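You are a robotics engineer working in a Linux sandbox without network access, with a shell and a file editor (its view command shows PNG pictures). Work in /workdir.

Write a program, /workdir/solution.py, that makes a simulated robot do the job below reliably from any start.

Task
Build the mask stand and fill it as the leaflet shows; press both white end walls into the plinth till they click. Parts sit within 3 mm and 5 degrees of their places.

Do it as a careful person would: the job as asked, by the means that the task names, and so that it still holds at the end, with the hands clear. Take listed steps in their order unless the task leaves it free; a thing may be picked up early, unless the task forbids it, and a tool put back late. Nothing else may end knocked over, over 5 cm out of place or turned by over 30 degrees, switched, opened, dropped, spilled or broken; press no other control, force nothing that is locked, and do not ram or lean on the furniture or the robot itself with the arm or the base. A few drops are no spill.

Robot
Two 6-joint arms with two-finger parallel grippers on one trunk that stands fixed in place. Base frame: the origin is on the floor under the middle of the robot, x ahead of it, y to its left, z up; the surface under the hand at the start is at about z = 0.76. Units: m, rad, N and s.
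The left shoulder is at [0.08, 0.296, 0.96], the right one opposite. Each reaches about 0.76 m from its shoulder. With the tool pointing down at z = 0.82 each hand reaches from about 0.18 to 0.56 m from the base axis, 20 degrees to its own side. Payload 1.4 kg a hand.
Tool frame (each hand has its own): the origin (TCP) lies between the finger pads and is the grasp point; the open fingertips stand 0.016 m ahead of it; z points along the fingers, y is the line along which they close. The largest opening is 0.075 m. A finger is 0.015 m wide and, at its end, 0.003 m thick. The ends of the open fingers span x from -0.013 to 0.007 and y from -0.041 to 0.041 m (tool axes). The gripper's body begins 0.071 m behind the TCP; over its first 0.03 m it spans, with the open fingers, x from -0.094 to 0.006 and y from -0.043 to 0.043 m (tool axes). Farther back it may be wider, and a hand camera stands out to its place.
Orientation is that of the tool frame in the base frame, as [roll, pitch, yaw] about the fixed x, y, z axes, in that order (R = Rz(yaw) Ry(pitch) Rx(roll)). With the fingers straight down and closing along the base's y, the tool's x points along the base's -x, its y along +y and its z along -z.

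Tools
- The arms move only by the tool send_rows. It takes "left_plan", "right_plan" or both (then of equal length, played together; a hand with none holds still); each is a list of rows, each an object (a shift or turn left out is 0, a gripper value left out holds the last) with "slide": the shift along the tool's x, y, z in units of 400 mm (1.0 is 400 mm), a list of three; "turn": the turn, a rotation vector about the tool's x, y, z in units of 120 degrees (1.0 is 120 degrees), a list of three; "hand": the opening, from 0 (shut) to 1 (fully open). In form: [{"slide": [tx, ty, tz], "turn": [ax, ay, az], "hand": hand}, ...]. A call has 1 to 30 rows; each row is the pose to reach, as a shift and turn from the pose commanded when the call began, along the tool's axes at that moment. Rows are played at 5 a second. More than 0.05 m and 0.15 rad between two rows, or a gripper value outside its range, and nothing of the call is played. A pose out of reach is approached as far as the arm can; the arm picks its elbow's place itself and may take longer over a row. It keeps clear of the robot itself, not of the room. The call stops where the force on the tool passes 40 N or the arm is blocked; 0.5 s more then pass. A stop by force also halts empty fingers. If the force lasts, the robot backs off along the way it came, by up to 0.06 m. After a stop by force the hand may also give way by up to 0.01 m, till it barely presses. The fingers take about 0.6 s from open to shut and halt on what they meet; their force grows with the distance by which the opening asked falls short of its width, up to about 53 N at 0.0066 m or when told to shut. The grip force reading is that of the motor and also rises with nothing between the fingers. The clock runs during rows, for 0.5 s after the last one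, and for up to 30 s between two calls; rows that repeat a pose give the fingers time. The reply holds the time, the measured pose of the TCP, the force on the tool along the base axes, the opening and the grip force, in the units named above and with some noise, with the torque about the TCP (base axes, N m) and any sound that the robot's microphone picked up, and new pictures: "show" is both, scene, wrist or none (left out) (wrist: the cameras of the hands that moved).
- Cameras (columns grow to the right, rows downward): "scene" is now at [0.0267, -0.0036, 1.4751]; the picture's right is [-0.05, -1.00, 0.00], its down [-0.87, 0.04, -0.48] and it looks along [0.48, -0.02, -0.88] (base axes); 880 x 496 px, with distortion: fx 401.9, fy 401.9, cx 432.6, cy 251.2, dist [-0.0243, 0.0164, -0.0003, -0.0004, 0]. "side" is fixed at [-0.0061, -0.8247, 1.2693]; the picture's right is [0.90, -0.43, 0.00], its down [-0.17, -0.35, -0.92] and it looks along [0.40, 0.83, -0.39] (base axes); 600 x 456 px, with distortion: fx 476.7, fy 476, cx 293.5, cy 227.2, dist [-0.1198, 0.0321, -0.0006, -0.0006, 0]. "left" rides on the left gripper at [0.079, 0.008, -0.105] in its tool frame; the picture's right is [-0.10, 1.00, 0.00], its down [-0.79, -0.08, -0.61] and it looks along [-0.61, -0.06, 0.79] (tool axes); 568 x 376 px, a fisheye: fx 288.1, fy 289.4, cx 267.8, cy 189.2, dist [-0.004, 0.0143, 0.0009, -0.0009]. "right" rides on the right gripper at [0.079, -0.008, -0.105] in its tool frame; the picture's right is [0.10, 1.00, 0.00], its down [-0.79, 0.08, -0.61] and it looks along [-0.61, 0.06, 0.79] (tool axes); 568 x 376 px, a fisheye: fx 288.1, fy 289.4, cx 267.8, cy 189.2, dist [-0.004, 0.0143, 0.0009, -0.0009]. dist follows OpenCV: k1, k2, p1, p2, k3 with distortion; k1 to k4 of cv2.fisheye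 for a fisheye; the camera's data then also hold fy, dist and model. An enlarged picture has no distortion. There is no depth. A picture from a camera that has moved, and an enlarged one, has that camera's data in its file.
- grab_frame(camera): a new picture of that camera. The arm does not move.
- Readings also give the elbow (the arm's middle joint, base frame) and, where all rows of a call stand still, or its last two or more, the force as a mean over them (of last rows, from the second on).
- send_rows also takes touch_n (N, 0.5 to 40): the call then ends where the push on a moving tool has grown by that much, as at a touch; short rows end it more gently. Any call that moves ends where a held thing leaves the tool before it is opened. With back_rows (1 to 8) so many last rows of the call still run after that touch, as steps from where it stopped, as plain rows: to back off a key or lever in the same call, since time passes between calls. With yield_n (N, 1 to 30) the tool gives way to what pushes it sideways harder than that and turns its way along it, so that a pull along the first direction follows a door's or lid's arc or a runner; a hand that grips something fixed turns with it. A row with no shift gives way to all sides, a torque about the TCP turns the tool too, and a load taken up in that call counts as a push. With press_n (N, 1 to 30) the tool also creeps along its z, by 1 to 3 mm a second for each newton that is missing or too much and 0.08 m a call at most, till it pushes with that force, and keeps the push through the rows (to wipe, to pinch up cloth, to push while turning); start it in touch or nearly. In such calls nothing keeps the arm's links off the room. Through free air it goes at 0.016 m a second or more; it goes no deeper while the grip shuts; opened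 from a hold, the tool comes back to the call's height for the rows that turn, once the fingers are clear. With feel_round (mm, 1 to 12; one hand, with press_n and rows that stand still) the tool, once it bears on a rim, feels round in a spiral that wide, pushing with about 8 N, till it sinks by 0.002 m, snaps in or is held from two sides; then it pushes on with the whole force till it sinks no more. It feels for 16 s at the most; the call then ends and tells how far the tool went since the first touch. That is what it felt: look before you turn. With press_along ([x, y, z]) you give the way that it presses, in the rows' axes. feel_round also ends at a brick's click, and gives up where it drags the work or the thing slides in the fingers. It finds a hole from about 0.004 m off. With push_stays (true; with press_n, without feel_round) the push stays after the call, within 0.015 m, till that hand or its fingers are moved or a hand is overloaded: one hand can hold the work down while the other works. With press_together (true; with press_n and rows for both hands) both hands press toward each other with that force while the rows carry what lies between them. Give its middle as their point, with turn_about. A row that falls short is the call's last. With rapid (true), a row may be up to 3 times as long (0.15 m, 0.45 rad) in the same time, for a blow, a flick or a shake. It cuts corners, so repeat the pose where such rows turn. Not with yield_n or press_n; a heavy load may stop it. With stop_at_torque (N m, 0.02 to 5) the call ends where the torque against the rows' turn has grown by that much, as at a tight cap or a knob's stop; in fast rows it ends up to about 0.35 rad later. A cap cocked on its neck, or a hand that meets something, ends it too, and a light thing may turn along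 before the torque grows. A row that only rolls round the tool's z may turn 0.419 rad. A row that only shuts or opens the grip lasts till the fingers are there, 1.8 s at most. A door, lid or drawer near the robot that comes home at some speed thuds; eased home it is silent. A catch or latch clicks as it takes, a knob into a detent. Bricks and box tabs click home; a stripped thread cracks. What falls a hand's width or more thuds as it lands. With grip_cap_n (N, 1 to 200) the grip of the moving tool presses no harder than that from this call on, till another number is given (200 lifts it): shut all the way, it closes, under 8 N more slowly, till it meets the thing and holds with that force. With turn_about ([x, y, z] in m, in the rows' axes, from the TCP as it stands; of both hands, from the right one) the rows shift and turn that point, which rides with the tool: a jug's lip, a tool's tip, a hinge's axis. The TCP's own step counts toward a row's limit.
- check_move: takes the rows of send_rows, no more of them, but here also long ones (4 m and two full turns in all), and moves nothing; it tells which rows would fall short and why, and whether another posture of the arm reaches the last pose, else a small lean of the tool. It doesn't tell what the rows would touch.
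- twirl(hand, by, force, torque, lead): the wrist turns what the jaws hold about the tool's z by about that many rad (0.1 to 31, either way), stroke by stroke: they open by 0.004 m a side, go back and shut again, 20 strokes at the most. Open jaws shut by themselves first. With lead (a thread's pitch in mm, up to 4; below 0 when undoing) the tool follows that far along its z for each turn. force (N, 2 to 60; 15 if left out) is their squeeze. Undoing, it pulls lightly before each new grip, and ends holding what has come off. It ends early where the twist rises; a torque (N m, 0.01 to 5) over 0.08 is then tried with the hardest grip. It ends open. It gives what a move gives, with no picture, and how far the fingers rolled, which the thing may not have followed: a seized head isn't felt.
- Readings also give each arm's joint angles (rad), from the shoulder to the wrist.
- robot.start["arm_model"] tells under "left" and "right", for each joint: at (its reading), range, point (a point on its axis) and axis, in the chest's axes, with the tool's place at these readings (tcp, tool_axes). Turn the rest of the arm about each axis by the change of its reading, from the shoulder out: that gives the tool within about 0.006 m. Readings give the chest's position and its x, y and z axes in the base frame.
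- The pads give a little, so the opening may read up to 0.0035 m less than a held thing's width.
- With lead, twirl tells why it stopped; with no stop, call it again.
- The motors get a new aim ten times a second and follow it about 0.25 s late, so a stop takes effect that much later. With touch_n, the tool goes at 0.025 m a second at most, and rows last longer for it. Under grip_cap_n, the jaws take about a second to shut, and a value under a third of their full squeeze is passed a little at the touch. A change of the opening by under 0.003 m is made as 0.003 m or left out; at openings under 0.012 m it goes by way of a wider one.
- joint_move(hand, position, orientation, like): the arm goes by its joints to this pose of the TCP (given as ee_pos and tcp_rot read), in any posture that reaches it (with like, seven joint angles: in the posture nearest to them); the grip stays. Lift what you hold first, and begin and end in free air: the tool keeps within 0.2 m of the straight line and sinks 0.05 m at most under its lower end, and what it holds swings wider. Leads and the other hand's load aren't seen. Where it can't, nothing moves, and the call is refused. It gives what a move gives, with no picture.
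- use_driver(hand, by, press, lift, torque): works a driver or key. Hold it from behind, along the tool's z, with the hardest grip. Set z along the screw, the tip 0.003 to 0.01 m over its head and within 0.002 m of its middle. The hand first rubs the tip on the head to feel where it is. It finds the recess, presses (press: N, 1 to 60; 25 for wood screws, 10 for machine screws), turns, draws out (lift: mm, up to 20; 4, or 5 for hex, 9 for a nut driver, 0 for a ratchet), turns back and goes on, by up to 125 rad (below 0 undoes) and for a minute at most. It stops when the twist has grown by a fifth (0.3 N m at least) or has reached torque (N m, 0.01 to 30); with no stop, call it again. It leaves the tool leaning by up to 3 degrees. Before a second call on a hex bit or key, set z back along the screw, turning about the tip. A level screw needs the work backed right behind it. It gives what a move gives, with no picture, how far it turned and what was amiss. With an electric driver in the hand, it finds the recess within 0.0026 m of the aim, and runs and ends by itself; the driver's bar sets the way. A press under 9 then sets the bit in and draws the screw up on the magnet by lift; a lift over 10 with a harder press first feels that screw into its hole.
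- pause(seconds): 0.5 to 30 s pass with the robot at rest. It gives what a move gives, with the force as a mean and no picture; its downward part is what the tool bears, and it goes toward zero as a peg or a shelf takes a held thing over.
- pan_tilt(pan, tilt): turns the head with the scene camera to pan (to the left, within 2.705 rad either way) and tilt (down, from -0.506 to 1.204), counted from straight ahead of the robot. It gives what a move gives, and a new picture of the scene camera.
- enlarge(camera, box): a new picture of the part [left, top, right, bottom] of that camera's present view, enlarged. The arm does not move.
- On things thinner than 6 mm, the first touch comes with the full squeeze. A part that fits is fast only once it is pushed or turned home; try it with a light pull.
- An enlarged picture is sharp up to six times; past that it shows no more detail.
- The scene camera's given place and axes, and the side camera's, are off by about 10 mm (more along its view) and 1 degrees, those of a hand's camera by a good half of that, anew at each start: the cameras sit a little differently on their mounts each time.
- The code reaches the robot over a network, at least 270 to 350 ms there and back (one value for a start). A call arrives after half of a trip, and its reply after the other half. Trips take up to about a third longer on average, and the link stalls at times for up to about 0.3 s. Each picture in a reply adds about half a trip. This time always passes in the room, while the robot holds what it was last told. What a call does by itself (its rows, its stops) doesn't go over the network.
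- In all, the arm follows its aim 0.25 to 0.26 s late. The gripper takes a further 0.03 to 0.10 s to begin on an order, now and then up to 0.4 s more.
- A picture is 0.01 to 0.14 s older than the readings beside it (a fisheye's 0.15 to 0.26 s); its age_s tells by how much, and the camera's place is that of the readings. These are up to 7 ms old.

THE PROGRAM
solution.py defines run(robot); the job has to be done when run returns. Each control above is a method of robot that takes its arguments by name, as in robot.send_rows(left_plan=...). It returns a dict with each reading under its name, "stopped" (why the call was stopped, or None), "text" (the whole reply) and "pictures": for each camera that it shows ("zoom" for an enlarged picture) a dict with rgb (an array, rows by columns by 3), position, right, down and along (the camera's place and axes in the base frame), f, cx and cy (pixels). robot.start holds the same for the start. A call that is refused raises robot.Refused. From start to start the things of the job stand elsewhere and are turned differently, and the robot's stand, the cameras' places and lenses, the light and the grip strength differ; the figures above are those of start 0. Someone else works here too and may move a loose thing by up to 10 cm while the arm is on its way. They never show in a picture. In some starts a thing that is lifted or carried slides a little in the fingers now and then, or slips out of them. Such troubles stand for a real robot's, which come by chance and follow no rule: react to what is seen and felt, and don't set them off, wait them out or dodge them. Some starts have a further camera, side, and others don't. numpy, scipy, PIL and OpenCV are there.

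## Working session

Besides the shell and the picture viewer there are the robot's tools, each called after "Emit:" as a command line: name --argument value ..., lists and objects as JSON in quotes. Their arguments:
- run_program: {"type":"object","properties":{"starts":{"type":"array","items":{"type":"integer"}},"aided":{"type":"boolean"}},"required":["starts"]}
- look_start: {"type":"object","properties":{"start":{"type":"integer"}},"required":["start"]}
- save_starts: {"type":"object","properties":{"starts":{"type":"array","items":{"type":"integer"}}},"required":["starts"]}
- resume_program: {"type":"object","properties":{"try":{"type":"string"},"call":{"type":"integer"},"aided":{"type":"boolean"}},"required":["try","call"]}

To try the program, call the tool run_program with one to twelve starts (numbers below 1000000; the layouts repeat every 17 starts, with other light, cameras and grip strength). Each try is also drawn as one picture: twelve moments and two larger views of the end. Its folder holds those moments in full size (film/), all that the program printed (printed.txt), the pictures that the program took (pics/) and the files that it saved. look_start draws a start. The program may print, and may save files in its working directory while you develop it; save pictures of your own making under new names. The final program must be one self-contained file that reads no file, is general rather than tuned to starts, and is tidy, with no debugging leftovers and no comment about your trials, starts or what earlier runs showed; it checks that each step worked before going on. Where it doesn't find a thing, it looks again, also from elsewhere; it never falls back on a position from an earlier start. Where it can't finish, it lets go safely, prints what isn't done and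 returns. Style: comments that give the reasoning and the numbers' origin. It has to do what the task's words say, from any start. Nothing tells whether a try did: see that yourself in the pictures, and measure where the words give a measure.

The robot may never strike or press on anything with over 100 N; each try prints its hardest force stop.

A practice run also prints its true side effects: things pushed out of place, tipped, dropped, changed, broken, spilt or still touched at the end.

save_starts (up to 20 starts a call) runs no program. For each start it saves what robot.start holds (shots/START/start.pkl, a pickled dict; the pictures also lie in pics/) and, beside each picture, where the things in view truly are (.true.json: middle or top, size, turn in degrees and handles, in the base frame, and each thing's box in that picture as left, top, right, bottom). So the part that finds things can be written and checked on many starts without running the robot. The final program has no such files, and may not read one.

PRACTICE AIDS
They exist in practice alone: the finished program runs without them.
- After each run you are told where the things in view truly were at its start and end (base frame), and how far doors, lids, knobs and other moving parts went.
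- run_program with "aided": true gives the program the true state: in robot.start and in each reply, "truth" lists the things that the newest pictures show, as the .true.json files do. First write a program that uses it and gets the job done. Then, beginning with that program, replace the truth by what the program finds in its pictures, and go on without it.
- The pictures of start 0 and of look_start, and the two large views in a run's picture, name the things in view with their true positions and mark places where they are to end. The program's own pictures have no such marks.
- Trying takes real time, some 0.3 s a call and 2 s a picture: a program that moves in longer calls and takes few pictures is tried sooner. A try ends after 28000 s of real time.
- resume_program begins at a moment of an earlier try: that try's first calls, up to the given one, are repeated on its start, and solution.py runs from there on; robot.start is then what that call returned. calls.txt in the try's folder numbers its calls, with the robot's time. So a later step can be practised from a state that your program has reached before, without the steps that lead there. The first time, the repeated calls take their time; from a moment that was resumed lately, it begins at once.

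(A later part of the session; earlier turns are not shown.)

```bash
cd /workdir/src; cat 99_run.py 90_steps.py
```

```text
# ------------------------------------------------------------------ the job

ATTEMPTS = 6  # for each part


def recover(bench, arm):
    """After a mishap: note if the load has left the hand, and free the fingers."""
    arm.note(bench.robot.call("pause", seconds=1.0))
    if arm.adrift:
        arm.regain()
    if arm.load and not arm.holds():
        arm.load.T, arm.load = None, None
    if not arm.load:
        arm.set_opening(min(arm.opening + 0.012, arm.WIDEST))
    elif bench.plinth.T is not None:
        lift_clear(bench, arm)


def attempt(bench, action, *arguments):
    """Try an action. If it goes wrong, make both arms safe and tell why."""
    try:
        action(bench, *arguments)
    except Trouble as trouble:
        print("trouble", trouble)
        for arm in bench.arms:
            with suppress(Trouble):
                recover(bench, arm)
        return trouble
    return None


def build(bench):
    get_ready(bench)
    # Lying bundles are stood up first, while there are no walls yet to knock.
    attempt(bench, survey)
    for part in bench.bundles:
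        attempt(bench, stand_up, part)
    for step in bench.steps:
        failures = Counter()

        def urgency(part):
            """Within a step the order is free. A difficult part waits its
            turn, unless it is in a hand or left in the others' way."""
            return not bench.holder(part), failures[part] - 3 * bench.on_plinth(part)

        while todo := [part for part in step if not part.carrier]:
            part = min(todo, key=urgency)
            if trouble := attempt(bench, install, part, failures[part]):
                failures[part] += 1
                if step is not bench.walls:
                    attempt(bench, click_walls)
                if failures[part] == ATTEMPTS:
                    raise trouble
        click_walls(bench)


def run(robot):
    bench = Bench(robot)
    try:
        build(bench)
    except Trouble as trouble:
        print(f"Not finished: {trouble}.")
    for arm in bench.arms:
        with suppress(Trouble):
            if arm.load:
                bench.travel(arm, at(z=0.025) @ arm.load.origin @ arm.grip)
                set_down(bench, arm)
    with suppress(Trouble):
        bench.park_both()
    for part in bench.parts:
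        if not part.carrier:
            print(f"Not done: the {part.name} is not in its place.")
    if bench.robot.latched < 2:
        print("Not done: not both walls were heard to click and stay so.")


# -------------------------------------------------------- taking and fitting

GENTLE_GRIP = 20  # N: neither crushes a bundle nor bends a panel edge to edge
TOLERANCE = 3 * MM  # as the task gives it


def reach_for(bench, arm, part, closing, opening):
    """Bring the open fingers round a part, correcting by the hand's camera."""
    bench.travel(arm, way_out(arm, part.T @ closing, opening, bench.obstacles(arm), 0.065),
                 opening)
    if not shows(bench.look(arm, [part], part.corners), part):
        raise Trouble(f"the {part.name} is not where it was")
    # A part that lies flat is felt for with the fingertips on the floor.
    flat = abs(part.T[2, 0]) > 0.7 and not bench.holder(part)
    above = at(z=(part.shape.size[0] + 0.004) * flat)
    arm.glide(above @ part.T @ closing, 0.008)
    bench.look(arm, [part])
    for allowed in (0.6, 0.8, 1.2) if flat else (1.5,):
        if apart(arm.hand, above @ part.T @ closing)[0] > allowed * MM:
            arm.glide(above @ part.T @ closing)
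    aim = at(z=-0.002) @ part.T @ closing
    for _ in range(3 * flat):
        arm.follow(arm.joints(line(arm.hand, aim, 0.002, 0.01)), tremor=1.5, free=False)
        short = gap(part.T @ closing, arm.hand)[2]
        print("floor", gap(part.T @ closing, arm.hand)[:3] / MM)
        if short < MM:
            break
        aim = at(z=-min(short, 0.005)) @ aim


def shut_on(bench, arm, part):
    """Shut the fingers on a part and make sure that they hold it."""
    gentle = part in bench.bundles or part in bench.panels and arm.width > 0.01
    for _ in range(2):
        with suppress(Trouble):  # a part that rocks may halt them
            arm.set_opening(0, grip_cap_n=GENTLE_GRIP if gentle else 200)
            break
    arm.note(bench.robot.call("pause", seconds=0.8))
    if not arm.holds():
        raise Trouble(f"the fingers missed the {part.name}")
    arm.load, part.T = part, arm.hand @ inverse(arm.grip)


def draw_into_line(arm, part, hold, lean):
    """Tip a bundle into line with a leaning hand, 4 degrees at a time, and
    narrow the fingers as it comes. Shut at once, they would squirt it out."""
    angles = np.linspace(0, lean, abs(lean) // 4 + 1)
    for angle, T in [(angle, tipped(part, angle)) for angle in angles]:
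        with suppress(Trouble):  # the robot may take its rocking for a loss
            arm.creep(arm.joints([T @ leaning(hold, lean - angle)]))
            arm.set_opening(span(part, lean - angle) + 6 * MM)
        part.T = T


def span(part, lean):
    """The opening that a leaning hand needs for a part, at a grip of middling depth."""
    return part.shape.size[0] + 0.045 * abs(lean * DEG)


def close_on(bench, arm, part, grips, hold):
    """Take a grip. The pads bring the part into their plane; within that, it
    stays as it was met."""
    off = gap(at(), inverse(part.T @ hold) @ arm.hand) * [1, 0, 1, 0, 1, 0]
    arm.width, arm.play_room = grips.width, grips.play
    arm.grip = hold @ nudged(at(), off)
    shut_on(bench, arm, part)


def look_at_load(bench, arm):
    if not any(shows(bench.look(arm, overhead=arm.load.corners, loose=loose), arm.load, 0.6)
               for loose in (2, 8)):
        raise Trouble(f"the {arm.load.name} can't be seen in the hand")


def take(bench, part, arm, grips, hold, lean):
    closing = leaning(hold, lean)
    bench.park(bench.other(arm))
    opening = roomiest_opening(at(z=0.012 * (part.T[2, 2] < 0.7)) @ part.T @ closing,
                               span(part, lean) if lean else grips.width,
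                               bench.obstacles(arm, [part]), grips.play)
    reach_for(bench, arm, part, closing, opening)
    part.origin = part.T
    if lean:
        draw_into_line(arm, part, hold, lean)
    close_on(bench, arm, part, grips, hold)
    if not bench.on_plinth(part):
        # 30 mm clears the 16 mm blocks that parts stand between.
        arm.glide(shifted(arm.hand, 0.03 * Z), 0.005, tremor=1.5)
    look_at_load(bench, arm)
    if apart(arm.grip, hold)[0] > 0.009 and not lean:
        set_down(bench, arm)
        raise Trouble(f"the {part.name} slid in the fingers")


def open_up(bench, arm):
    part, arm.load = arm.load, None
    arm.set_opening(roomiest_opening(arm.hand, arm.width, bench.obstacles(arm, [part]),
                                     arm.play_room))


def let_go(bench, arm):
    if arm.load:
        open_up(bench, arm)
    away = way_out(arm, arm.hand, arm.opening, bench.obstacles(arm), 0.06)
    arm.creep(arm.joints(line(arm.hand, away, 0.006, 0.02)))


def set_down(bench, arm):
    """Lower the held part onto the spot that it was taken from, and let go."""
    arm.glide(at(z=-0.002) @ arm.load.origin @ arm.grip, 0.004, tremor=1.5, free=False)
    let_go(bench, arm)


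def hand_over(bench, plan, giver, hold, meeting):
    part, taker = giver.load, bench.other(giver)
    lift_clear(bench, giver)
    print("handover", giver.side, meeting[:3, 3], meeting[:3, 2], hold[:3, 3] / MM)
    bench.park(taker)
    bench.travel(giver, meeting @ giver.grip)
    look_at_load(bench, giver)
    reach_for(bench, taker, part, hold, plan.fine.width + 2 * plan.fine.play)
    close_on(bench, taker, part, plan.fine, hold)
    let_go(bench, giver)
    bench.park(giver)
    look_at_load(bench, taker)


def foot_of(part, goal):
    """Where the two ends of a part's foot are, less where they should be."""
    ends = np.outer([-1, 1], Y) * part.shape.high[1]
    return apply(inverse(goal) @ part.T, ends) - ends


def look_at_stand(bench, arm, loose=1):
    """See the held part and the stand together. Tells whether both showed."""
    points = np.vstack([arm.load.corners, bench.plinth.corners])
    for loose in (loose, 4):
        fit = bench.look(arm, [bench.plinth], points, loose)
        if shows(fit, arm.load) and shows(fit, bench.plinth):
            return True
    return False


def bring(bench, arm, way, touching=False):
    """Move the held part through poses that are given in the plinth's frame.
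    The catch of a wall springs at a nudge of 1 N, so walls are touched softly."""
    hands = [arm.hand]
    for T in way:
        hands += line(hands[-1], bench.plinth.T @ T @ arm.grip, 0.002, 0.01)
    # On these short ways the elbow may be a little straighter than elsewhere.
    if arm.spare(hands).min() < -0.12:
        raise Trouble(f"the {arm.side} arm can't reach that far")
    if touching and arm.load not in bench.walls:
        arm.creep(arm.joints(hands[1:]))
    else:
        arm.follow(arm.joints(hands[1:]), tremor=1.5, free=not touching)


def line_up(bench, arm, T):
    """Hover with the part's foot as near to a pose as friction allows: each
    settling lands within about a millimetre, so try a few."""
    for allowed in (0.4, 0.5, 0.6, 0.8, 1.0):
        bring(bench, arm, [T])
        miss = foot_of(arm.load, bench.plinth.T @ T)
        if abs(miss * [1, 0.6, 0]).max() < allowed * MM:
            break


def lift_clear(bench, arm):
    """If the held part is in the stand, draw it straight up and out."""
    part = arm.load
    now = inverse(bench.plinth.T) @ part.T
    rise = part.place[2, 3] + part.entry + 0.015 - now[2, 3]
    if bench.on_plinth(part) and rise > 0:
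        bring(bench, arm, [at(z=rise) @ now], touching=True)


def enter(bench, arm):
    """Carry the held part to the stand and get its foot into the opening.

    A slot has only 0.5 mm of play. So a wall goes in with its nearer corner
    first and 6 mm short of the slot's end. That corner is swept across the
    slot till it drops in, slides up to the end, and the wall is set upright.
    """
    part, end = arm.load, 0
    if part in bench.walls:
        along = (bench.plinth.T @ part.place)[:3, 1]
        end = -np.sign(along @ (bench.plinth.T[:3, 3] - arm.chain.shoulder))
    corner = at(y=end * part.shape.high[1])

    def lowered(depth, across=0, short=6, tilt=6):
        return (part.place @ at(across * MM, -end * short * MM, part.mouth - depth * MM)
                @ corner @ spin(X, -end * tilt * DEG) @ inverse(corner))

    def foot():
        return foot_of(part, bench.plinth.T @ lowered(0, 0, 0, 0))

    def look(loose=1):
        if not look_at_stand(bench, arm, loose):
            raise Trouble(f"the {part.name} and the plinth can't both be seen")

    lift_clear(bench, arm)
    bench.travel(arm, bench.plinth.T @ at(z=part.entry + 0.02) @ part.place @ arm.grip)
    look(loose=3)
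    # The straighter the elbow, the more the hand's height scatters.
    hover = np.interp(arm.q[2], (0.6, 1.5), (7, 3))
    dip = [lowered(-hover), lowered(hover + 3)]
    if end:
        # A corner that bears on the plinth skids the way that the arm yields;
        # friction holds back about 40 % of that.
        yields = arm.bend(Z, (part.T @ corner)[:3, 3])[1]
        skid = 0.6 * yields @ part.T[:3, 0] / yields[2]
        side = np.copysign(1.5, skid)
        dip = [lowered(-hover, -side), lowered(2, -side - 2 * skid),
               lowered(10, 2 * side - 10 * skid)]
        print("skid", round(skid, 2), round(hover))
    bring(bench, arm, [at(z=part.entry - part.mouth + 0.002) @ dip[0]])
    # Should the pictures mislead, later attempts aim a little to each side.
    for aside in ((0, 0), (0, 0), (0, 0), (1, 0), (-1, 0), (0, 1), (0, -1), (2, 0), (-2, 0)):
        way = np.array(dip) @ at(*np.array(aside) * MM)
        look()
        line_up(bench, arm, way[0])
        bring(bench, arm, way[1:], touching=True)
        print("dip", foot().ravel() / MM)
        if foot()[:, 2].min() < -0.002:
            # The arm is soft, so it may have to aim well past the slot's end.
            for past in (3, 7, 11):
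                if end * foot()[:, 1].mean() < -MM:
                    bring(bench, arm, [lowered(10, short=-past)], touching=True)
            bring(bench, arm, [lowered(10, 0, -3, 0), lowered(10, 0, 0, 0)], touching=True)
            look()
            print("in", foot().ravel() / MM)
            # A panel that is further off than half its groove's width has missed it.
            if foot()[:, 2].max() < -0.003 and (part not in bench.panels
                                                or abs(foot()[:, 0]).max() < 2.6 * MM):
                return
        bring(bench, arm, [at(z=0.003) @ dip[0]], touching=True)
        if not end and bench.robot.latched < 2:
            raise Trouble(f"the {part.name} has sprung a wall's catch")
    raise Trouble(f"the {part.name} does not go in")


def descend(bench, arm):
    """Lower the held part in stages, so that a jam or a slide in the fingers
    is noticed before the soft arm pushes hard. The hand trails its aim on the
    way down, so each stage aims lower by what the last one fell short."""
    part, lag = arm.load, 0.0
    # Walls are pressed the last bit of the way; bundles are first centred.
    end = at(z=part.drop + 3 * MM * (part in bench.walls + bench.bundles)) @ part.place

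    def height():
        return foot_of(part, bench.plinth.T @ end)[:, 2].mean()

    for _ in range(12):
        if height() < 2 * MM + lag / 3:
            return
        aim = max(height() - 0.028, 0) - lag
        bring(bench, arm, [at(z=aim) @ end], touching=True)
        lag = max(height() - aim, 0)
        look_at_stand(bench, arm)
        print("stage", round(aim / MM), round(lag / MM, 1), foot_of(part, bench.plinth.T @ part.place).ravel() / MM)
        if lag > 0.014:
            break
    if height() > 7 * MM:
        raise Trouble(f"the {part.name} jams")


def misfit(bench, part, views):
    """Fit a part that rests in the stand. Tells how far its middle is off its
    place and how it is turned, in the plinth's axes; None if it doesn't show."""
    cameras = [view.camera for view in views if view.camera is not bench.head]
    priors = [Prior(camera, camera.T, 1, 0.3) for camera in cameras]
    # A bundle stands flat on the plinth; the rest sit in close fits.
    freedom = np.array([(1, 1, 0.1), (0.1, 0.1, 0.5)] if part in bench.bundles
                       else [(0.4, 0.4, 1), (0.5, 0.2, 0.2)])
    for spread in (3 * freedom, 8 * freedom, [8, 4]):
        part.T = bench.plinth.T @ part.place
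        fit = Fit(views, bench.things, bench.things, cameras + [bench.plinth, part],
                  priors + [bench.prior(bench.plinth, 0.5),
                            Prior(part, part.place, *spread, bench.plinth)], 100)
        print("seat", part.name, "%d %.2f" % fit.support(part), gap(part.place, inverse(bench.plinth.T) @ part.T) / np.repeat([MM, DEG], 3))
        if shows(fit, part, 0.6):
            middle = at(*part.shape.middle)
            return gap(part.place @ middle, inverse(bench.plinth.T) @ part.T @ middle)
    return None


def within(miss, far, turned):
    return np.linalg.norm(miss[:3]) < far and np.linalg.norm(miss[3:]) < turned


def centre(bench, arm):
    """A bundle has play all round, so only the hand can put it right. It may
    rock as it is let go, so it is measured with the fingers open. If it is
    off, it is lifted by 2 mm, where nothing drags on it, and moved."""
    part, aim = arm.load, arm.load.place
    for allowed in (1.0, 1.0, 1.3, 1.3, 1.6, np.inf):
        line_up(bench, arm, at(z=0.002) @ aim)
        bring(bench, arm, [at(z=-0.004) @ aim], touching=True)
        open_up(bench, arm)
        miss = misfit(bench, part, [bench.stand_view(part)])
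        if miss is None or within(miss, allowed * MM, 2 * allowed * DEG):
            return
        # Part of each miss is chance, so only 70 % of it is made up for.
        aim = nudged(aim, -0.7 * miss * [1, 1, 0, 0, 0, 1])
        shut_on(bench, arm, part)


def check_seat(bench, arm, part, allowed):
    """Measure from two sides how a part sits that has just been let go. If
    it is off by more than allowed, it counts as loose again."""
    near = bench.hand_view(arm)
    bench.locate_hand(arm, near)
    bench.park(arm)
    miss = misfit(bench, part, [near, bench.stand_view(part)])
    if miss is None or not within(miss, allowed, 3.5 * DEG):
        part.ride_on(None)
        raise Trouble(f"the {part.name} does not sit in its place")
    if part not in bench.bundles:
        part.local = part.place  # close fits are truer than the pictures


def get_hold(bench, part, failures):
    """Have the part in a hand that can place it. A grip in which it has
    failed twice is changed, if the other hand can take over."""
    plan = Plan(bench, part, failures)
    arm = bench.holder(part)
    if arm and failures >= 2 and (meeting := plan.meeting(arm)):
        hand_over(bench, plan, arm, *meeting)
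    if not arm:
        if bench.on_plinth(part):
            plan.places = [(place, drop) for place, drop in plan.places if not part.either_way
                           or (bench.plinth.T @ place)[:3, 0] @ part.T[:3, 0] > 0]
        take(bench, part, *plan.first_grip())
    for _ in range(3):
        arm = bench.holder(part)
        # The true grip is a little off the planned one, so be more lenient now.
        costs = plan.placing(arm, arm.grip[None], least_gap=-MM, margin=0.03)
        if costs.min() < np.inf and arm.width == plan.fine.width:
            part.place, part.drop = plan.places[costs.argmin()]
            print("drop", part.drop)
            return arm
        if not (meeting := plan.meeting(arm)):
            break
        hand_over(bench, plan, arm, *meeting)
    raise Trouble(f"no hand gets a good grip on the {part.name}")


def install(bench, part, failures):
    survey(bench)
    if part.T is None or bench.plinth.T is None:
        raise Trouble(f"the {part.name} or the plinth is not to be seen")
    if part in bench.bundles and not bench.holder(part):
        stand_up(bench, part)
    arm = get_hold(bench, part, failures)
    if (abs(foot_of(part, bench.plinth.T @ part.place)) > (0.008, 0.02, part.mouth - 0.003)).any():
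        enter(bench, arm)
    descend(bench, arm)
    # The pictures measure to about a millimetre, so first leave that in hand.
    allowed = TOLERANCE - MM * (failures < 2)
    if part in bench.walls:
        # It is left standing on its catch, up to 3 mm high, to be pressed later.
        allowed += 3 * MM
    elif part in bench.bundles:
        centre(bench, arm)
    part.ride_on(bench.plinth)
    part.local = part.place
    let_go(bench, arm)
    check_seat(bench, arm, part, allowed)
```

Emit:
run_program --starts '[103,104,105,108,109,111,112,113,115,116,117,134]'

```text
start 103: the program ran to its end; ended at 1178 s after 459 calls; force stops 0; side effects: none; picture: runs/045_start103/film.png
truly, at the start (base frame, m): green panel middle [0.3, 0.217, 0.794], turned -90.0 degrees; orange panel middle [0.355, 0.217, 0.8], turned -90.0 degrees; blue panel middle [0.41, 0.217, 0.806], turned -90.0 degrees; yellow mask bundle middle [0.477, 0.263, 0.813], turned -106.0 degrees; blue mask bundle middle [0.546, 0.246, 0.817], turned 93.0 degrees; header rail middle [0.526, -0.02, 0.793], turned -120.0 degrees; grooved end wall middle [0.355, -0.21, 0.836], turned -90.0 degrees; grooved end wall middle [0.355, -0.295, 0.836], turned -90.0 degrees; mask stand plinth middle [0.375, -0.03, 0.782], turned -90.0 degrees; grey parts board middle [0.415, -0.02, 0.773], turned -90.0 degrees; wet wipe pack middle [0.334, 0.488, 0.785], turned -40.0 degrees; travel wipe sachet middle [0.353, 0.538, 0.815], turned -78.0 degrees; wet wipe pack middle [0.502, 0.509, 0.836], turned -7.0 degrees; wet wipe pack middle [0.414, 0.559, 0.785], turned -37.0 degrees; wet wipe pack middle [0.608, 0.462, 0.785], turned -4.0 degrees; wet wipe pack middle [0.592, 0.565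, 0.876], turned -87.0 degrees
truly, at the end (base frame, m): green panel middle [0.328, -0.031, 0.816], turned -90.0 degrees; orange panel middle [0.375, -0.031, 0.822], turned -90.0 degrees; blue panel middle [0.422, -0.031, 0.828], turned -90.0 degrees; yellow mask bundle middle [0.351, -0.03, 0.835], turned 89.0 degrees; blue mask bundle middle [0.399, -0.031, 0.839], turned -91.0 degrees; header rail middle [0.375, -0.031, 0.911], turned -90.0 degrees; grooved end wall middle [0.374, -0.128, 0.844], turned -90.0 degrees; grooved end wall middle [0.375, 0.068, 0.844], turned -90.0 degrees; travel wipe sachet middle [0.353, 0.538, 0.815], turned -78.0 degrees; wet wipe pack middle [0.334, 0.488, 0.785], turned -40.0 degrees; wet wipe pack middle [0.502, 0.509, 0.836], turned -7.0 degrees; wet wipe pack middle [0.414, 0.559, 0.785], turned -37.0 degrees; travel wipe sachet middle [0.283, 0.666, 0.766], turned -126.0 degrees; wet wipe pack middle [0.497, 0.648, 0.834], turned -165.0 degrees; travel wipe sachet middle [0.303, 0.697, 0.778], turned -114.0 degrees; wet wipe pack middle [0.592, 0.565, 0.876], turned -87.0 degrees
truly, parts that move: kitchen scale tare button slides from 0 (shut) to 2 (open) mm: -0 at the start, -0 to -0 on the way, -0 at the end
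# end t=1177 real=1832 calls=459

start 104: the program ran to its end; ended at 1404 s after 552 calls; force stops 0; side effects: none; picture: runs/045_start104/film.png
truly, at the start (base frame, m): green panel middle [0.35, 0.267, 0.794], turned -90.0 degrees; orange panel middle [0.405, 0.267, 0.8], turned -90.0 degrees; blue panel middle [0.46, 0.267, 0.806], turned -90.0 degrees; yellow mask bundle middle [0.617, 0.044, 0.813], turned 60.0 degrees; blue mask bundle middle [0.603, 0.323, 0.817], turned -112.0 degrees; header rail middle [0.509, -0.284, 0.793], turned -179.0 degrees; grooved end wall middle [0.405, -0.16, 0.836], turned -90.0 degrees; grooved end wall middle [0.405, -0.245, 0.836], turned -90.0 degrees; mask stand plinth middle [0.425, 0.02, 0.782], turned -90.0 degrees; wet wipe pack middle [0.384, 0.538, 0.785], turned -40.0 degrees; grey parts board middle [0.465, 0.03, 0.773], turned -90.0 degrees; kitchen scale tare button middle [0.604, -0.505, 0.779], slid to -0.0 (shut 0.0, open 0.002); travel wipe sachet middle [0.403, 0.588, 0.815], turned -78.0 degrees; wet wipe pack middle [0.552, 0.559, 0.836], turned -7.0 degrees; packing card middle [0.55, -0.66, 0.76], turned -86.0 degrees; wet wipe pack middle [0.464, 0.609, 0.785], turned -37.0 degrees
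truly, at the end (base frame, m): green panel middle [0.377, 0.021, 0.816], turned -90.0 degrees; orange panel middle [0.425, 0.021, 0.822], turned -90.0 degrees; blue panel middle [0.472, 0.021, 0.828], turned -90.0 degrees; yellow mask bundle middle [0.401, 0.022, 0.835], turned 91.0 degrees; blue mask bundle middle [0.448, 0.021, 0.839], turned 90.0 degrees; header rail middle [0.425, 0.022, 0.911], turned -90.0 degrees; grooved end wall middle [0.424, 0.119, 0.844], turned -90.0 degrees; grooved end wall middle [0.426, -0.077, 0.844], turned -90.0 degrees; travel wipe sachet middle [0.403, 0.588, 0.815], turned -78.0 degrees; wet wipe pack middle [0.384, 0.538, 0.785], turned -40.0 degrees; wet wipe pack middle [0.464, 0.609, 0.785], turned -37.0 degrees; wet wipe pack middle [0.552, 0.559, 0.836], turned -7.0 degrees; travel wipe sachet middle [0.333, 0.716, 0.766], turned -126.0 degrees; travel wipe sachet middle [0.353, 0.747, 0.778], turned -114.0 degrees; wet wipe pack middle [0.547, 0.698, 0.834], turned -165.0 degrees; kitchen scale tare button middle [0.604, -0.505, 0.779], slid to -0.0 (shut 0.0, open 0.002)
truly, parts that move: kitchen scale tare button slides from 0 (shut) to 2 (open) mm: -0 at the start, -0 to -0 on the way, -0 at the end
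# end t=1404 real=2098 calls=552

start 105: the program ran to its end; ended at 2119 s after 840 calls; force stops 0; side effects: none; picture: runs/045_start105/film.png
truly, at the start (base frame, m): green panel middle [0.3, 0.267, 0.794], turned -90.0 degrees; orange panel middle [0.355, 0.267, 0.8], turned -90.0 degrees; blue panel middle [0.41, 0.267, 0.806], turned -90.0 degrees; yellow mask bundle middle [0.495, 0.056, 0.813], turned 75.0 degrees; blue mask bundle middle [0.558, 0.324, 0.817], turned -98.0 degrees; header rail middle [0.606, -0.063, 0.766], turned 85.0 degrees; grooved end wall middle [0.355, -0.16, 0.836], turned -90.0 degrees; grooved end wall middle [0.355, -0.245, 0.836], turned -90.0 degrees; mask stand plinth middle [0.375, 0.02, 0.782], turned -90.0 degrees; grey parts board middle [0.415, 0.03, 0.773], turned -90.0 degrees; wet wipe pack middle [0.334, 0.538, 0.785], turned -40.0 degrees; travel wipe sachet middle [0.353, 0.588, 0.815], turned -78.0 degrees; wet wipe pack middle [0.502, 0.559, 0.836], turned -7.0 degrees; wet wipe pack middle [0.414, 0.609, 0.785], turned -37.0 degrees
truly, at the end (base frame, m): green panel middle [0.327, 0.018, 0.816], turned -90.0 degrees; orange panel middle [0.374, 0.019, 0.822], turned -90.0 degrees; blue panel middle [0.422, 0.019, 0.828], turned -90.0 degrees; yellow mask bundle middle [0.495, 0.056, 0.813], turned 75.0 degrees; blue mask bundle middle [0.558, 0.324, 0.817], turned -98.0 degrees; header rail middle [0.606, -0.063, 0.766], turned 85.0 degrees; grooved end wall middle [0.374, 0.117, 0.844], turned -90.0 degrees; grooved end wall middle [0.374, -0.079, 0.844], turned -90.0 degrees; travel wipe sachet middle [0.353, 0.588, 0.815], turned -78.0 degrees; wet wipe pack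 middle [0.334, 0.538, 0.785], turned -40.0 degrees; wet wipe pack middle [0.414, 0.609, 0.785], turned -37.0 degrees; wet wipe pack middle [0.502, 0.559, 0.836], turned -7.0 degrees; travel wipe sachet middle [0.283, 0.716, 0.766], turned -126.0 degrees; travel wipe sachet middle [0.303, 0.747, 0.778], turned -114.0 degrees; kitchen scale tare button middle [0.554, -0.505, 0.779], slid to -0.0 (shut 0.0, open 0.002); wet wipe pack middle [0.497, 0.698, 0.834], turned -165.0 degrees
truly, parts that move: kitchen scale tare button slides from 0 (shut) to 2 (open) mm: -0 at the start, -0 to -0 on the way, -0 at the end
Not finished: the walls don't both click.
Not done: the yellow bundle is not in its place.
Not done: the blue bundle is not in its place.
Not done: the header rail is not in its place.
Not done: not both walls were heard to click and stay so.
# end t=2119 real=3210 calls=840

start 108: the program ran to its end; ended at 1410 s after 539 calls; force stops 0; side effects: none; picture: runs/045_start108/film.png
truly, at the start (base frame, m): green panel middle [0.35, 0.217, 0.794], turned -90.0 degrees; orange panel middle [0.405, 0.217, 0.8], turned -90.0 degrees; blue panel middle [0.46, 0.217, 0.806], turned -90.0 degrees; yellow mask bundle middle [0.527, 0.175, 0.813], turned 85.0 degrees; blue mask bundle middle [0.587, 0.215, 0.817], turned -90.0 degrees; header rail middle [0.553, -0.051, 0.793], turned -86.0 degrees; grooved end wall middle [0.405, -0.21, 0.836], turned -90.0 degrees; grooved end wall middle [0.405, -0.295, 0.836], turned -90.0 degrees; mask stand plinth middle [0.425, -0.03, 0.782], turned -90.0 degrees; grey parts board middle [0.465, -0.02, 0.773], turned -90.0 degrees; wet wipe pack middle [0.384, 0.488, 0.785], turned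 -40.0 degrees; travel wipe sachet middle [0.403, 0.538, 0.815], turned -78.0 degrees; wet wipe pack middle [0.552, 0.509, 0.836], turned -7.0 degrees; wet wipe pack middle [0.464, 0.559, 0.785], turned -37.0 degrees
truly, at the end (base frame, m): green panel middle [0.377, -0.029, 0.816], turned -92.0 degrees; orange panel middle [0.424, -0.031, 0.822], turned -92.0 degrees; blue panel middle [0.471, -0.032, 0.828], turned -92.0 degrees; yellow mask bundle middle [0.4, -0.029, 0.835], turned 88.0 degrees; blue mask bundle middle [0.448, -0.03, 0.839], turned -92.0 degrees; header rail middle [0.424, -0.03, 0.911], turned -92.0 degrees; grooved end wall middle [0.421, -0.128, 0.844], turned -92.0 degrees; grooved end wall middle [0.427, 0.067, 0.844], turned -92.0 degrees; travel wipe sachet middle [0.403, 0.538, 0.815], turned -78.0 degrees; wet wipe pack middle [0.384, 0.488, 0.785], turned -40.0 degrees; wet wipe pack middle [0.464, 0.559, 0.785], turned -37.0 degrees; travel wipe sachet middle [0.333, 0.666, 0.766], turned -126.0 degrees; wet wipe pack middle [0.552, 0.509, 0.836], turned -7.0 degrees; travel wipe sachet middle [0.353, 0.697, 0.778], turned -114.0 degrees; wet wipe pack middle [0.547, 0.648, 0.834], turned -165.0 degrees; wet wipe pack middle [0.514, 0.656, 0.785], turned -33.0 degrees
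truly, parts that move: kitchen scale tare button slides from 0 (shut) to 2 (open) mm: -0 at the start, -0 to -0 on the way, -0 at the end
# end t=1410 real=2126 calls=539

start 109: the program ran to its end; ended at 1479 s after 561 calls; force stops 0; side effects: none; picture: runs/045_start109/film.png
truly, at the start (base frame, m): green panel middle [0.25, 0.218, 0.794], turned -90.0 degrees; orange panel middle [0.305, 0.218, 0.8], turned -90.0 degrees; blue panel middle [0.36, 0.217, 0.806], turned -90.0 degrees; yellow mask bundle middle [0.468, -0.076, 0.813], turned -137.0 degrees; blue mask bundle middle [0.503, 0.2, 0.817], turned 50.0 degrees; header rail middle [0.36, -0.337, 0.793], turned 177.0 degrees; grooved end wall middle [0.306, -0.21, 0.836], turned -90.0 degrees; grooved end wall middle [0.333, -0.294, 0.836], turned -89.0 degrees; mask stand plinth middle [0.325, -0.03, 0.782], turned -90.0 degrees; grey parts board middle [0.365, -0.02, 0.773], turned -90.0 degrees; wet wipe pack middle [0.284, 0.488, 0.785], turned -40.0 degrees; wet wipe pack middle [0.452, 0.509, 0.836], turned -7.0 degrees; travel wipe sachet middle [0.303, 0.538, 0.815], turned -78.0 degrees; wet wipe pack middle [0.558, 0.462, 0.785], turned -4.0 degrees; wet wipe pack middle [0.364, 0.559, 0.785], turned -37.0 degrees; wet wipe pack middle [0.542, 0.565, 0.876], turned -88.0 degrees
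truly, at the end (base frame, m): green panel middle [0.277, -0.03, 0.816], turned -90.0 degrees; orange panel middle [0.325, -0.03, 0.822], turned -90.0 degrees; blue panel middle [0.372, -0.03, 0.828], turned -90.0 degrees; yellow mask bundle middle [0.3, -0.03, 0.835], turned -90.0 degrees; blue mask bundle middle [0.349, -0.031, 0.839], turned -90.0 degrees; header rail middle [0.325, -0.03, 0.911], turned -90.0 degrees; grooved end wall middle [0.325, -0.128, 0.844], turned -90.0 degrees; grooved end wall middle [0.325, 0.068, 0.844], turned -90.0 degrees; travel wipe sachet middle [0.303, 0.538, 0.815], turned -78.0 degrees; wet wipe pack middle [0.284, 0.488, 0.785], turned -40.0 degrees; wet wipe pack middle [0.452, 0.509, 0.836], turned -7.0 degrees; wet wipe pack middle [0.364, 0.559, 0.785], turned -37.0 degrees; wet wipe pack middle [0.447, 0.648, 0.834], turned -165.0 degrees; travel wipe sachet middle [0.233, 0.666, 0.766], turned -126.0 degrees; wet wipe pack middle [0.542, 0.565, 0.876], turned -88.0 degrees; travel wipe sachet middle [0.253, 0.697, 0.778], turned -114.0 degrees
truly, parts that move: kitchen scale tare button slides from 0 (shut) to 2 (open) mm: -0 at the start, -0 to -0 on the way, -0 at the end
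# end t=1478 real=2175 calls=561

start 111: the program ran to its end; ended at 1317 s after 517 calls; force stops 0; side effects: none; picture: runs/045_start111/film.png
truly, at the start (base frame, m): green panel middle [0.35, 0.117, 0.794], turned -90.0 degrees; orange panel middle [0.405, 0.117, 0.8], turned -90.0 degrees; blue panel middle [0.46, 0.117, 0.806], turned -90.0 degrees; yellow mask bundle middle [0.603, -0.12, 0.813], turned 92.0 degrees; blue mask bundle middle [0.612, 0.089, 0.817], turned 71.0 degrees; header rail middle [0.541, -0.28, 0.793], turned -94.0 degrees; grooved end wall middle [0.405, -0.31, 0.836], turned -90.0 degrees; grooved end wall middle [0.405, -0.395, 0.836], turned -90.0 degrees; travel wipe sachet middle [0.403, 0.438, 0.815], turned -78.0 degrees; wet wipe pack middle [0.384, 0.388, 0.785], turned -40.0 degrees; mask stand plinth middle [0.425, -0.13, 0.782], turned -90.0 degrees; travel wipe sachet middle [0.333, 0.566, 0.766], turned -126.0 degrees; travel wipe sachet middle [0.353, 0.597, 0.778], turned -114.0 degrees; wet wipe pack middle [0.464, 0.459, 0.785], turned -37.0 degrees; grey parts board middle [0.465, -0.12, 0.773], turned -90.0 degrees; wet wipe pack middle [0.552, 0.409, 0.836], turned -7.0 degrees
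truly, at the end (base frame, m): green panel middle [0.377, -0.13, 0.816], turned -90.0 degrees; orange panel middle [0.425, -0.13, 0.822], turned -90.0 degrees; blue panel middle [0.472, -0.13, 0.828], turned -90.0 degrees; yellow mask bundle middle [0.402, -0.13, 0.835], turned 90.0 degrees; blue mask bundle middle [0.448, -0.131, 0.839], turned 90.0 degrees; header rail middle [0.425, -0.131, 0.911], turned 90.0 degrees; grooved end wall middle [0.424, -0.228, 0.844], turned -90.0 degrees; grooved end wall middle [0.425, -0.032, 0.844], turned -90.0 degrees; travel wipe sachet middle [0.403, 0.438, 0.815], turned -78.0 degrees; wet wipe pack middle [0.384, 0.388, 0.785], turned -40.0 degrees; travel wipe sachet middle [0.333, 0.566, 0.766], turned -126.0 degrees; travel wipe sachet middle [0.353, 0.597, 0.778], turned -114.0 degrees; wet wipe pack middle [0.464, 0.459, 0.785], turned -37.0 degrees; wet wipe pack middle [0.552, 0.409, 0.836], turned -7.0 degrees; wet wipe pack middle [0.547, 0.548, 0.834], turned -165.0 degrees; wet wipe pack middle [0.514, 0.556, 0.785], turned -33.0 degrees
truly, parts that move: kitchen scale tare button slides from 0 (shut) to 2 (open) mm: -0 at the start, -0 to -0 on the way, -0 at the end
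# end t=1316 real=1991 calls=517

start 112: the program ran to its end; ended at 1184 s after 443 calls; force stops 1, the hardest at 40 N; side effects: none; picture: runs/045_start112/film.png
truly, at the start (base frame, m): green panel middle [0.35, 0.167, 0.794], turned -90.0 degrees; orange panel middle [0.405, 0.167, 0.8], turned -90.0 degrees; blue panel middle [0.46, 0.167, 0.806], turned -90.0 degrees; yellow mask bundle middle [0.523, 0.165, 0.813], turned -90.0 degrees; blue mask bundle middle [0.611, 0.063, 0.817], turned 93.0 degrees; header rail middle [0.325, -0.274, 0.793], turned -92.0 degrees; grooved end wall middle [0.405, -0.26, 0.836], turned -90.0 degrees; grooved end wall middle [0.405, -0.345, 0.836], turned -90.0 degrees; mask stand plinth middle [0.425, -0.08, 0.782], turned -90.0 degrees; grey parts board middle [0.465, -0.07, 0.773], turned -90.0 degrees; wet wipe pack middle [0.384, 0.438, 0.785], turned -40.0 degrees; travel wipe sachet middle [0.403, 0.488, 0.815], turned -78.0 degrees; wet wipe pack middle [0.552, 0.459, 0.836], turned -7.0 degrees; wet wipe pack middle [0.464, 0.509, 0.785], turned -37.0 degrees
truly, at the end (base frame, m): green panel middle [0.378, -0.08, 0.816], turned -90.0 degrees; orange panel middle [0.424, -0.08, 0.822], turned -90.0 degrees; blue panel middle [0.472, -0.08, 0.828], turned -90.0 degrees; yellow mask bundle middle [0.402, -0.08, 0.835], turned -90.0 degrees; blue mask bundle middle [0.448, -0.079, 0.839], turned 90.0 degrees; header rail middle [0.425, -0.08, 0.911], turned 90.0 degrees; grooved end wall middle [0.425, 0.018, 0.844], turned -90.0 degrees; grooved end wall middle [0.424, -0.178, 0.844], turned -90.0 degrees; travel wipe sachet middle [0.403, 0.488, 0.815], turned -78.0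 degrees; wet wipe pack middle [0.384, 0.438, 0.785], turned -40.0 degrees; travel wipe sachet middle [0.333, 0.616, 0.766], turned -126.0 degrees; travel wipe sachet middle [0.353, 0.647, 0.778], turned -114.0 degrees; wet wipe pack middle [0.464, 0.509, 0.785], turned -37.0 degrees; wet wipe pack middle [0.552, 0.459, 0.836], turned -7.0 degrees; wet wipe pack middle [0.547, 0.598, 0.834], turned -165.0 degrees; wet wipe pack middle [0.514, 0.606, 0.785], turned -33.0 degrees
truly, parts that move: kitchen scale tare button slides from 0 (shut) to 2 (open) mm: -0 at the start, -0 to -0 on the way, -0 at the end
# end t=1183 real=1885 calls=443

start 113: the program ran to its end; ended at 1448 s after 556 calls; force stops 0; side effects: none; picture: runs/045_start113/film.png
truly, at the start (base frame, m): green panel middle [0.4, 0.168, 0.794], turned -90.0 degrees; orange panel middle [0.455, 0.168, 0.8], turned -90.0 degrees; blue panel middle [0.51, 0.168, 0.806], turned -90.0 degrees; yellow mask bundle middle [0.576, 0.219, 0.813], turned 97.0 degrees; blue mask bundle middle [0.637, 0.165, 0.817], turned -90.0 degrees; header rail middle [0.698, -0.184, 0.773], turned 106.0 degrees; grooved end wall middle [0.455, -0.26, 0.836], turned -90.0 degrees; grooved end wall middle [0.455, -0.345, 0.836], turned -90.0 degrees; wet wipe pack middle [0.434, 0.438, 0.785], turned -40.0 degrees; mask stand plinth middle [0.475, -0.08, 0.782], turned -90.0 degrees; travel wipe sachet middle [0.453, 0.488, 0.815], turned -78.0 degrees; grey parts board middle [0.515, -0.07, 0.773], turned -90.0 degrees
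truly, at the end (base frame, m): green panel middle [0.429, -0.08, 0.816], turned -90.0 degrees; orange panel middle [0.475, -0.08, 0.822], turned -91.0 degrees; blue panel middle [0.523, -0.081, 0.828], turned -90.0 degrees; yellow mask bundle middle [0.452, -0.079, 0.835], turned 89.0 degrees; blue mask bundle middle [0.5, -0.08, 0.839], turned -90.0 degrees; header rail middle [0.698, -0.184, 0.773], turned 106.0 degrees; grooved end wall middle [0.476, 0.018, 0.844], turned -90.0 degrees; grooved end wall middle [0.475, -0.178, 0.844], turned -91.0 degrees; travel wipe sachet middle [0.453, 0.488, 0.815], turned -78.0 degrees; wet wipe pack middle [0.434, 0.438, 0.785], turned -40.0 degrees; travel wipe sachet middle [0.383, 0.616, 0.766], turned -126.0 degrees; travel wipe sachet middle [0.403, 0.647, 0.778], turned -114.0 degrees; wet wipe pack middle [0.514, 0.509, 0.785], turned -37.0 degrees; wet wipe pack middle [0.602, 0.459, 0.836], turned -7.0 degrees; wet wipe pack middle [0.597, 0.598, 0.834], turned -165.0 degrees; wet wipe pack middle [0.564, 0.606, 0.785], turned -33.0 degrees
truly, parts that move: kitchen scale tare button slides from 0 (shut) to 2 (open) mm: -0 at the start, -0 to -0 on the way, -0 at the end
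Not finished: no hand can take the header rail to its place.
Not done: the header rail is not in its place.
# end t=1448 real=2213 calls=556

start 115: the program ran to its end; ended at 1269 s after 487 calls; force stops 0; side effects: none; picture: runs/045_start115/film.png
truly, at the start (base frame, m): green panel middle [0.25, 0.267, 0.794], turned -90.0 degrees; orange panel middle [0.305, 0.267, 0.8], turned -90.0 degrees; blue panel middle [0.36, 0.267, 0.806], turned -90.0 degrees; yellow mask bundle middle [0.447, 0.244, 0.813], turned 69.0 degrees; blue mask bundle middle [0.57, 0.271, 0.79], turned 87.0 degrees; header rail middle [0.413, -0.248, 0.793], turned 92.0 degrees; grooved end wall middle [0.305, -0.16, 0.836], turned -90.0 degrees; grooved end wall middle [0.305, -0.245, 0.836], turned -90.0 degrees; mask stand plinth middle [0.325, 0.02, 0.782], turned -90.0 degrees; grey parts board middle [0.365, 0.03, 0.773], turned -90.0 degrees; wet wipe pack middle [0.284, 0.538, 0.785], turned -40.0 degrees; wet wipe pack middle [0.452, 0.559, 0.836], turned -7.0 degrees; travel wipe sachet middle [0.303, 0.588, 0.815], turned -78.0 degrees; wet wipe pack middle [0.558, 0.512, 0.785], turned -4.0 degrees; wet wipe pack middle [0.364, 0.609, 0.785], turned -37.0 degrees; mask stand leaflet middle [0.694, 0.043, 0.893], turned -91.0 degrees
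truly, at the end (base frame, m): green panel middle [0.278, 0.019, 0.816], turned -89.0 degrees; orange panel middle [0.325, 0.02, 0.822], turned -90.0 degrees; blue panel middle [0.371, 0.02, 0.828], turned -90.0 degrees; yellow mask bundle middle [0.302, 0.018, 0.835], turned -90.0 degrees; blue mask bundle middle [0.348, 0.02, 0.839], turned 90.0 degrees; header rail middle [0.325, 0.02, 0.911], turned 90.0 degrees; grooved end wall middle [0.325, -0.078, 0.844], turned -90.0 degrees; grooved end wall middle [0.324, 0.118, 0.844], turned -90.0 degrees; travel wipe sachet middle [0.303, 0.588, 0.815], turned -78.0 degrees; wet wipe pack middle [0.284, 0.538, 0.785], turned -40.0 degrees; wet wipe pack middle [0.452, 0.559, 0.836], turned -7.0 degrees; wet wipe pack middle [0.364, 0.609, 0.785], turned -37.0 degrees; wet wipe pack middle [0.542, 0.615, 0.876], turned -88.0 degrees; wet wipe pack middle [0.447, 0.698, 0.834], turned -165.0 degrees; kitchen scale tare button middle [0.504, -0.505, 0.779], slid to -0.0 (shut 0.0, open 0.002); travel wipe sachet middle [0.233, 0.716, 0.766], turned -126.0 degrees
truly, parts that move: kitchen scale tare button slides from 0 (shut) to 2 (open) mm: -0 at the start, -0 to -0 on the way, -0 at the end
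# end t=1268 real=1960 calls=487

start 116: the program ran to its end; ended at 1162 s after 467 calls; force stops 0; side effects: none; picture: runs/045_start116/film.png
truly, at the start (base frame, m): green panel middle [0.25, 0.218, 0.794], turned -90.0 degrees; orange panel middle [0.305, 0.217, 0.8], turned -90.0 degrees; blue panel middle [0.36, 0.217, 0.806], turned -90.0 degrees; yellow mask bundle middle [0.5, 0.268, 0.813], turned 83.0 degrees; blue mask bundle middle [0.489, 0.08, 0.817], turned 75.0 degrees; header rail middle [0.409, -0.333, 0.793], turned -85.0 degrees; grooved end wall middle [0.305, -0.21, 0.836], turned -90.0 degrees; grooved end wall middle [0.333, -0.294, 0.836], turned -89.0 degrees; mask stand plinth middle [0.325, -0.03, 0.782], turned -90.0 degrees; grey parts board middle [0.365, -0.02, 0.773], turned -90.0 degrees; wet wipe pack middle [0.284, 0.488, 0.785], turned -40.0 degrees; wet wipe pack middle [0.452, 0.509, 0.836], turned -7.0 degrees; travel wipe sachet middle [0.303, 0.538, 0.815], turned -78.0 degrees
truly, at the end (base frame, m): green panel middle [0.277, -0.031, 0.816], turned -90.0 degrees; orange panel middle [0.325, -0.031, 0.822], turned -90.0 degrees; blue panel middle [0.372, -0.031, 0.828], turned -90.0 degrees; yellow mask bundle middle [0.301, -0.031, 0.835], turned -90.0 degrees; blue mask bundle middle [0.348, -0.031, 0.839], turned 90.0 degrees; header rail middle [0.325, -0.031, 0.911], turned 90.0 degrees; grooved end wall middle [0.325, -0.128, 0.844], turned -90.0 degrees; grooved end wall middle [0.324, 0.068, 0.844], turned -90.0 degrees; travel wipe sachet middle [0.303, 0.538, 0.815], turned -78.0 degrees; wet wipe pack middle [0.284, 0.488, 0.785], turned -40.0 degrees; wet wipe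 pack middle [0.452, 0.509, 0.836], turned -7.0 degrees; wet wipe pack middle [0.364, 0.559, 0.785], turned -37.0 degrees; wet wipe pack middle [0.447, 0.648, 0.834], turned -165.0 degrees; travel wipe sachet middle [0.233, 0.666, 0.766], turned -126.0 degrees; wet wipe pack middle [0.542, 0.565, 0.876], turned -87.0 degrees; travel wipe sachet middle [0.253, 0.697, 0.778], turned -114.0 degrees
truly, parts that move: kitchen scale tare button slides from 0 (shut) to 2 (open) mm: -0 at the start, -0 to -0 on the way, -0 at the end
# end t=1162 real=1806 calls=467

start 117: the program ran to its end; ended at 734 s after 255 calls; force stops 0; side effects: none; picture: runs/045_start117/film.png
truly, at the start (base frame, m): green panel middle [0.4, 0.317, 0.794], turned -90.0 degrees; orange panel middle [0.455, 0.317, 0.8], turned -90.0 degrees; blue panel middle [0.51, 0.317, 0.806], turned -90.0 degrees; yellow mask bundle middle [0.708, 0.13, 0.789], turned -90.0 degrees; blue mask bundle middle [0.654, 0.405, 0.817], turned -85.0 degrees; header rail middle [0.535, -0.258, 0.793], turned -14.0 degrees; grooved end wall middle [0.455, -0.11, 0.836], turned -90.0 degrees; grooved end wall middle [0.455, -0.195, 0.836], turned -90.0 degrees; mask stand plinth middle [0.475, 0.07, 0.782], turned -90.0 degrees; wet wipe pack middle [0.434, 0.588, 0.785], turned -40.0 degrees; grey parts board middle [0.515, 0.08, 0.773], turned -90.0 degrees; kitchen scale tare button middle [0.654, -0.455, 0.779], slid to -0.0 (shut 0.0, open 0.002); travel wipe sachet middle [0.453, 0.638, 0.815], turned -78.0 degrees; packing card middle [0.6, -0.61, 0.76], turned -86.0 degrees
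truly, at the end (base frame, m): green panel middle [0.4, 0.317, 0.794], turned -90.0 degrees; orange panel middle [0.455, 0.317, 0.8], turned -90.0 degrees; blue panel middle [0.51, 0.317, 0.806], turned -90.0 degrees; yellow mask bundle middle [0.667, 0.131, 0.813], turned -90.0 degrees; blue mask bundle middle [0.654, 0.405, 0.817], turned -85.0 degrees; header rail middle [0.535, -0.258, 0.793], turned -14.0 degrees; grooved end wall middle [0.473, -0.028, 0.844], turned -90.0 degrees; grooved end wall middle [0.473, 0.167, 0.845], turned -90.0 degrees; wet wipe pack middle [0.434, 0.588, 0.785], turned -40.0 degrees; travel wipe sachet middle [0.453, 0.638, 0.815], turned -78.0 degrees; wet wipe pack middle [0.514, 0.659, 0.785], turned -37.0 degrees; travel wipe sachet middle [0.383, 0.766, 0.766], turned -126.0 degrees; wet wipe pack middle [0.602, 0.609, 0.836], turned -7.0 degrees; travel wipe sachet middle [0.403, 0.797, 0.778], turned -114.0 degrees
truly, parts that move: kitchen scale tare button slides from 0 (shut) to 2 (open) mm: -0 at the start, -0 to -0 on the way, -0 at the end
Not finished: the walls don't both click.
Not done: the blue panel is not in its place.
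Not done: the orange panel is not in its place.
Not done: the green panel is not in its place.
Not done: the yellow bundle is not in its place.
Not done: the blue bundle is not in its place.
Not done: the header rail is not in its place.
Not done: not both walls were heard to click and stay so.
# end t=734 real=1112 calls=255

start 134: the program ran to its end; ended at 1634 s after 641 calls; force stops 0; side effects: none; picture: runs/045_start134/film.png
truly, at the start (base frame, m): green panel middle [0.4, 0.317, 0.794], turned -90.0 degrees; orange panel middle [0.455, 0.317, 0.8], turned -90.0 degrees; blue panel middle [0.51, 0.317, 0.806], turned -90.0 degrees; yellow mask bundle middle [0.708, 0.13, 0.789], turned -90.0 degrees; blue mask bundle middle [0.654, 0.405, 0.817], turned -85.0 degrees; header rail middle [0.535, -0.258, 0.793], turned -14.0 degrees; grooved end wall middle [0.455, -0.11, 0.836], turned -90.0 degrees; grooved end wall middle [0.455, -0.195, 0.836], turned -90.0 degrees; wet wipe pack middle [0.434, 0.588, 0.785], turned -40.0 degrees; travel wipe sachet middle [0.453, 0.638, 0.815], turned -78.0 degrees; mask stand plinth middle [0.475, 0.07, 0.782], turned -90.0 degrees; grey parts board middle [0.515, 0.08, 0.773], turned -90.0 degrees; kitchen scale tare button middle [0.654, -0.455, 0.779], slid to -0.0 (shut 0.0, open 0.002); packing card middle [0.6, -0.61, 0.76], turned -86.0 degrees; wet wipe pack middle [0.602, 0.609, 0.836], turned -7.0 degrees; wet wipe pack middle [0.514, 0.659, 0.785], turned -37.0 degrees
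truly, at the end (base frame, m): green panel middle [0.427, 0.071, 0.816], turned -90.0 degrees; orange panel middle [0.474, 0.071, 0.822], turned -90.0 degrees; blue panel middle [0.521, 0.071, 0.828], turned -90.0 degrees; yellow mask bundle middle [0.451, 0.07, 0.835], turned -89.0 degrees; blue mask bundle middle [0.497, 0.071, 0.839], turned 90.0 degrees; header rail middle [0.474, 0.07, 0.911], turned 90.0 degrees; grooved end wall middle [0.474, -0.027, 0.844], turned -90.0 degrees; grooved end wall middle [0.474, 0.169, 0.844], turned -90.0 degrees; wet wipe pack middle [0.434, 0.588, 0.785], turned -40.0 degrees; travel wipe sachet middle [0.453, 0.638, 0.815], turned -78.0 degrees; wet wipe pack middle [0.514, 0.659, 0.785], turned -37.0 degrees; wet wipe pack middle [0.602, 0.609, 0.836], turned -7.0 degrees; travel wipe sachet middle [0.383, 0.766, 0.766], turned -126.0 degrees; travel wipe sachet middle [0.403, 0.797, 0.778], turned -114.0 degrees; packing card middle [0.6, -0.61, 0.76], turned -86.0 degrees
truly, parts that move: kitchen scale tare button slides from 0 (shut) to 2 (open) mm: -0 at the start, -0 to -0 on the way, -0 at the end
# end t=1634 real=2508 calls=641
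```

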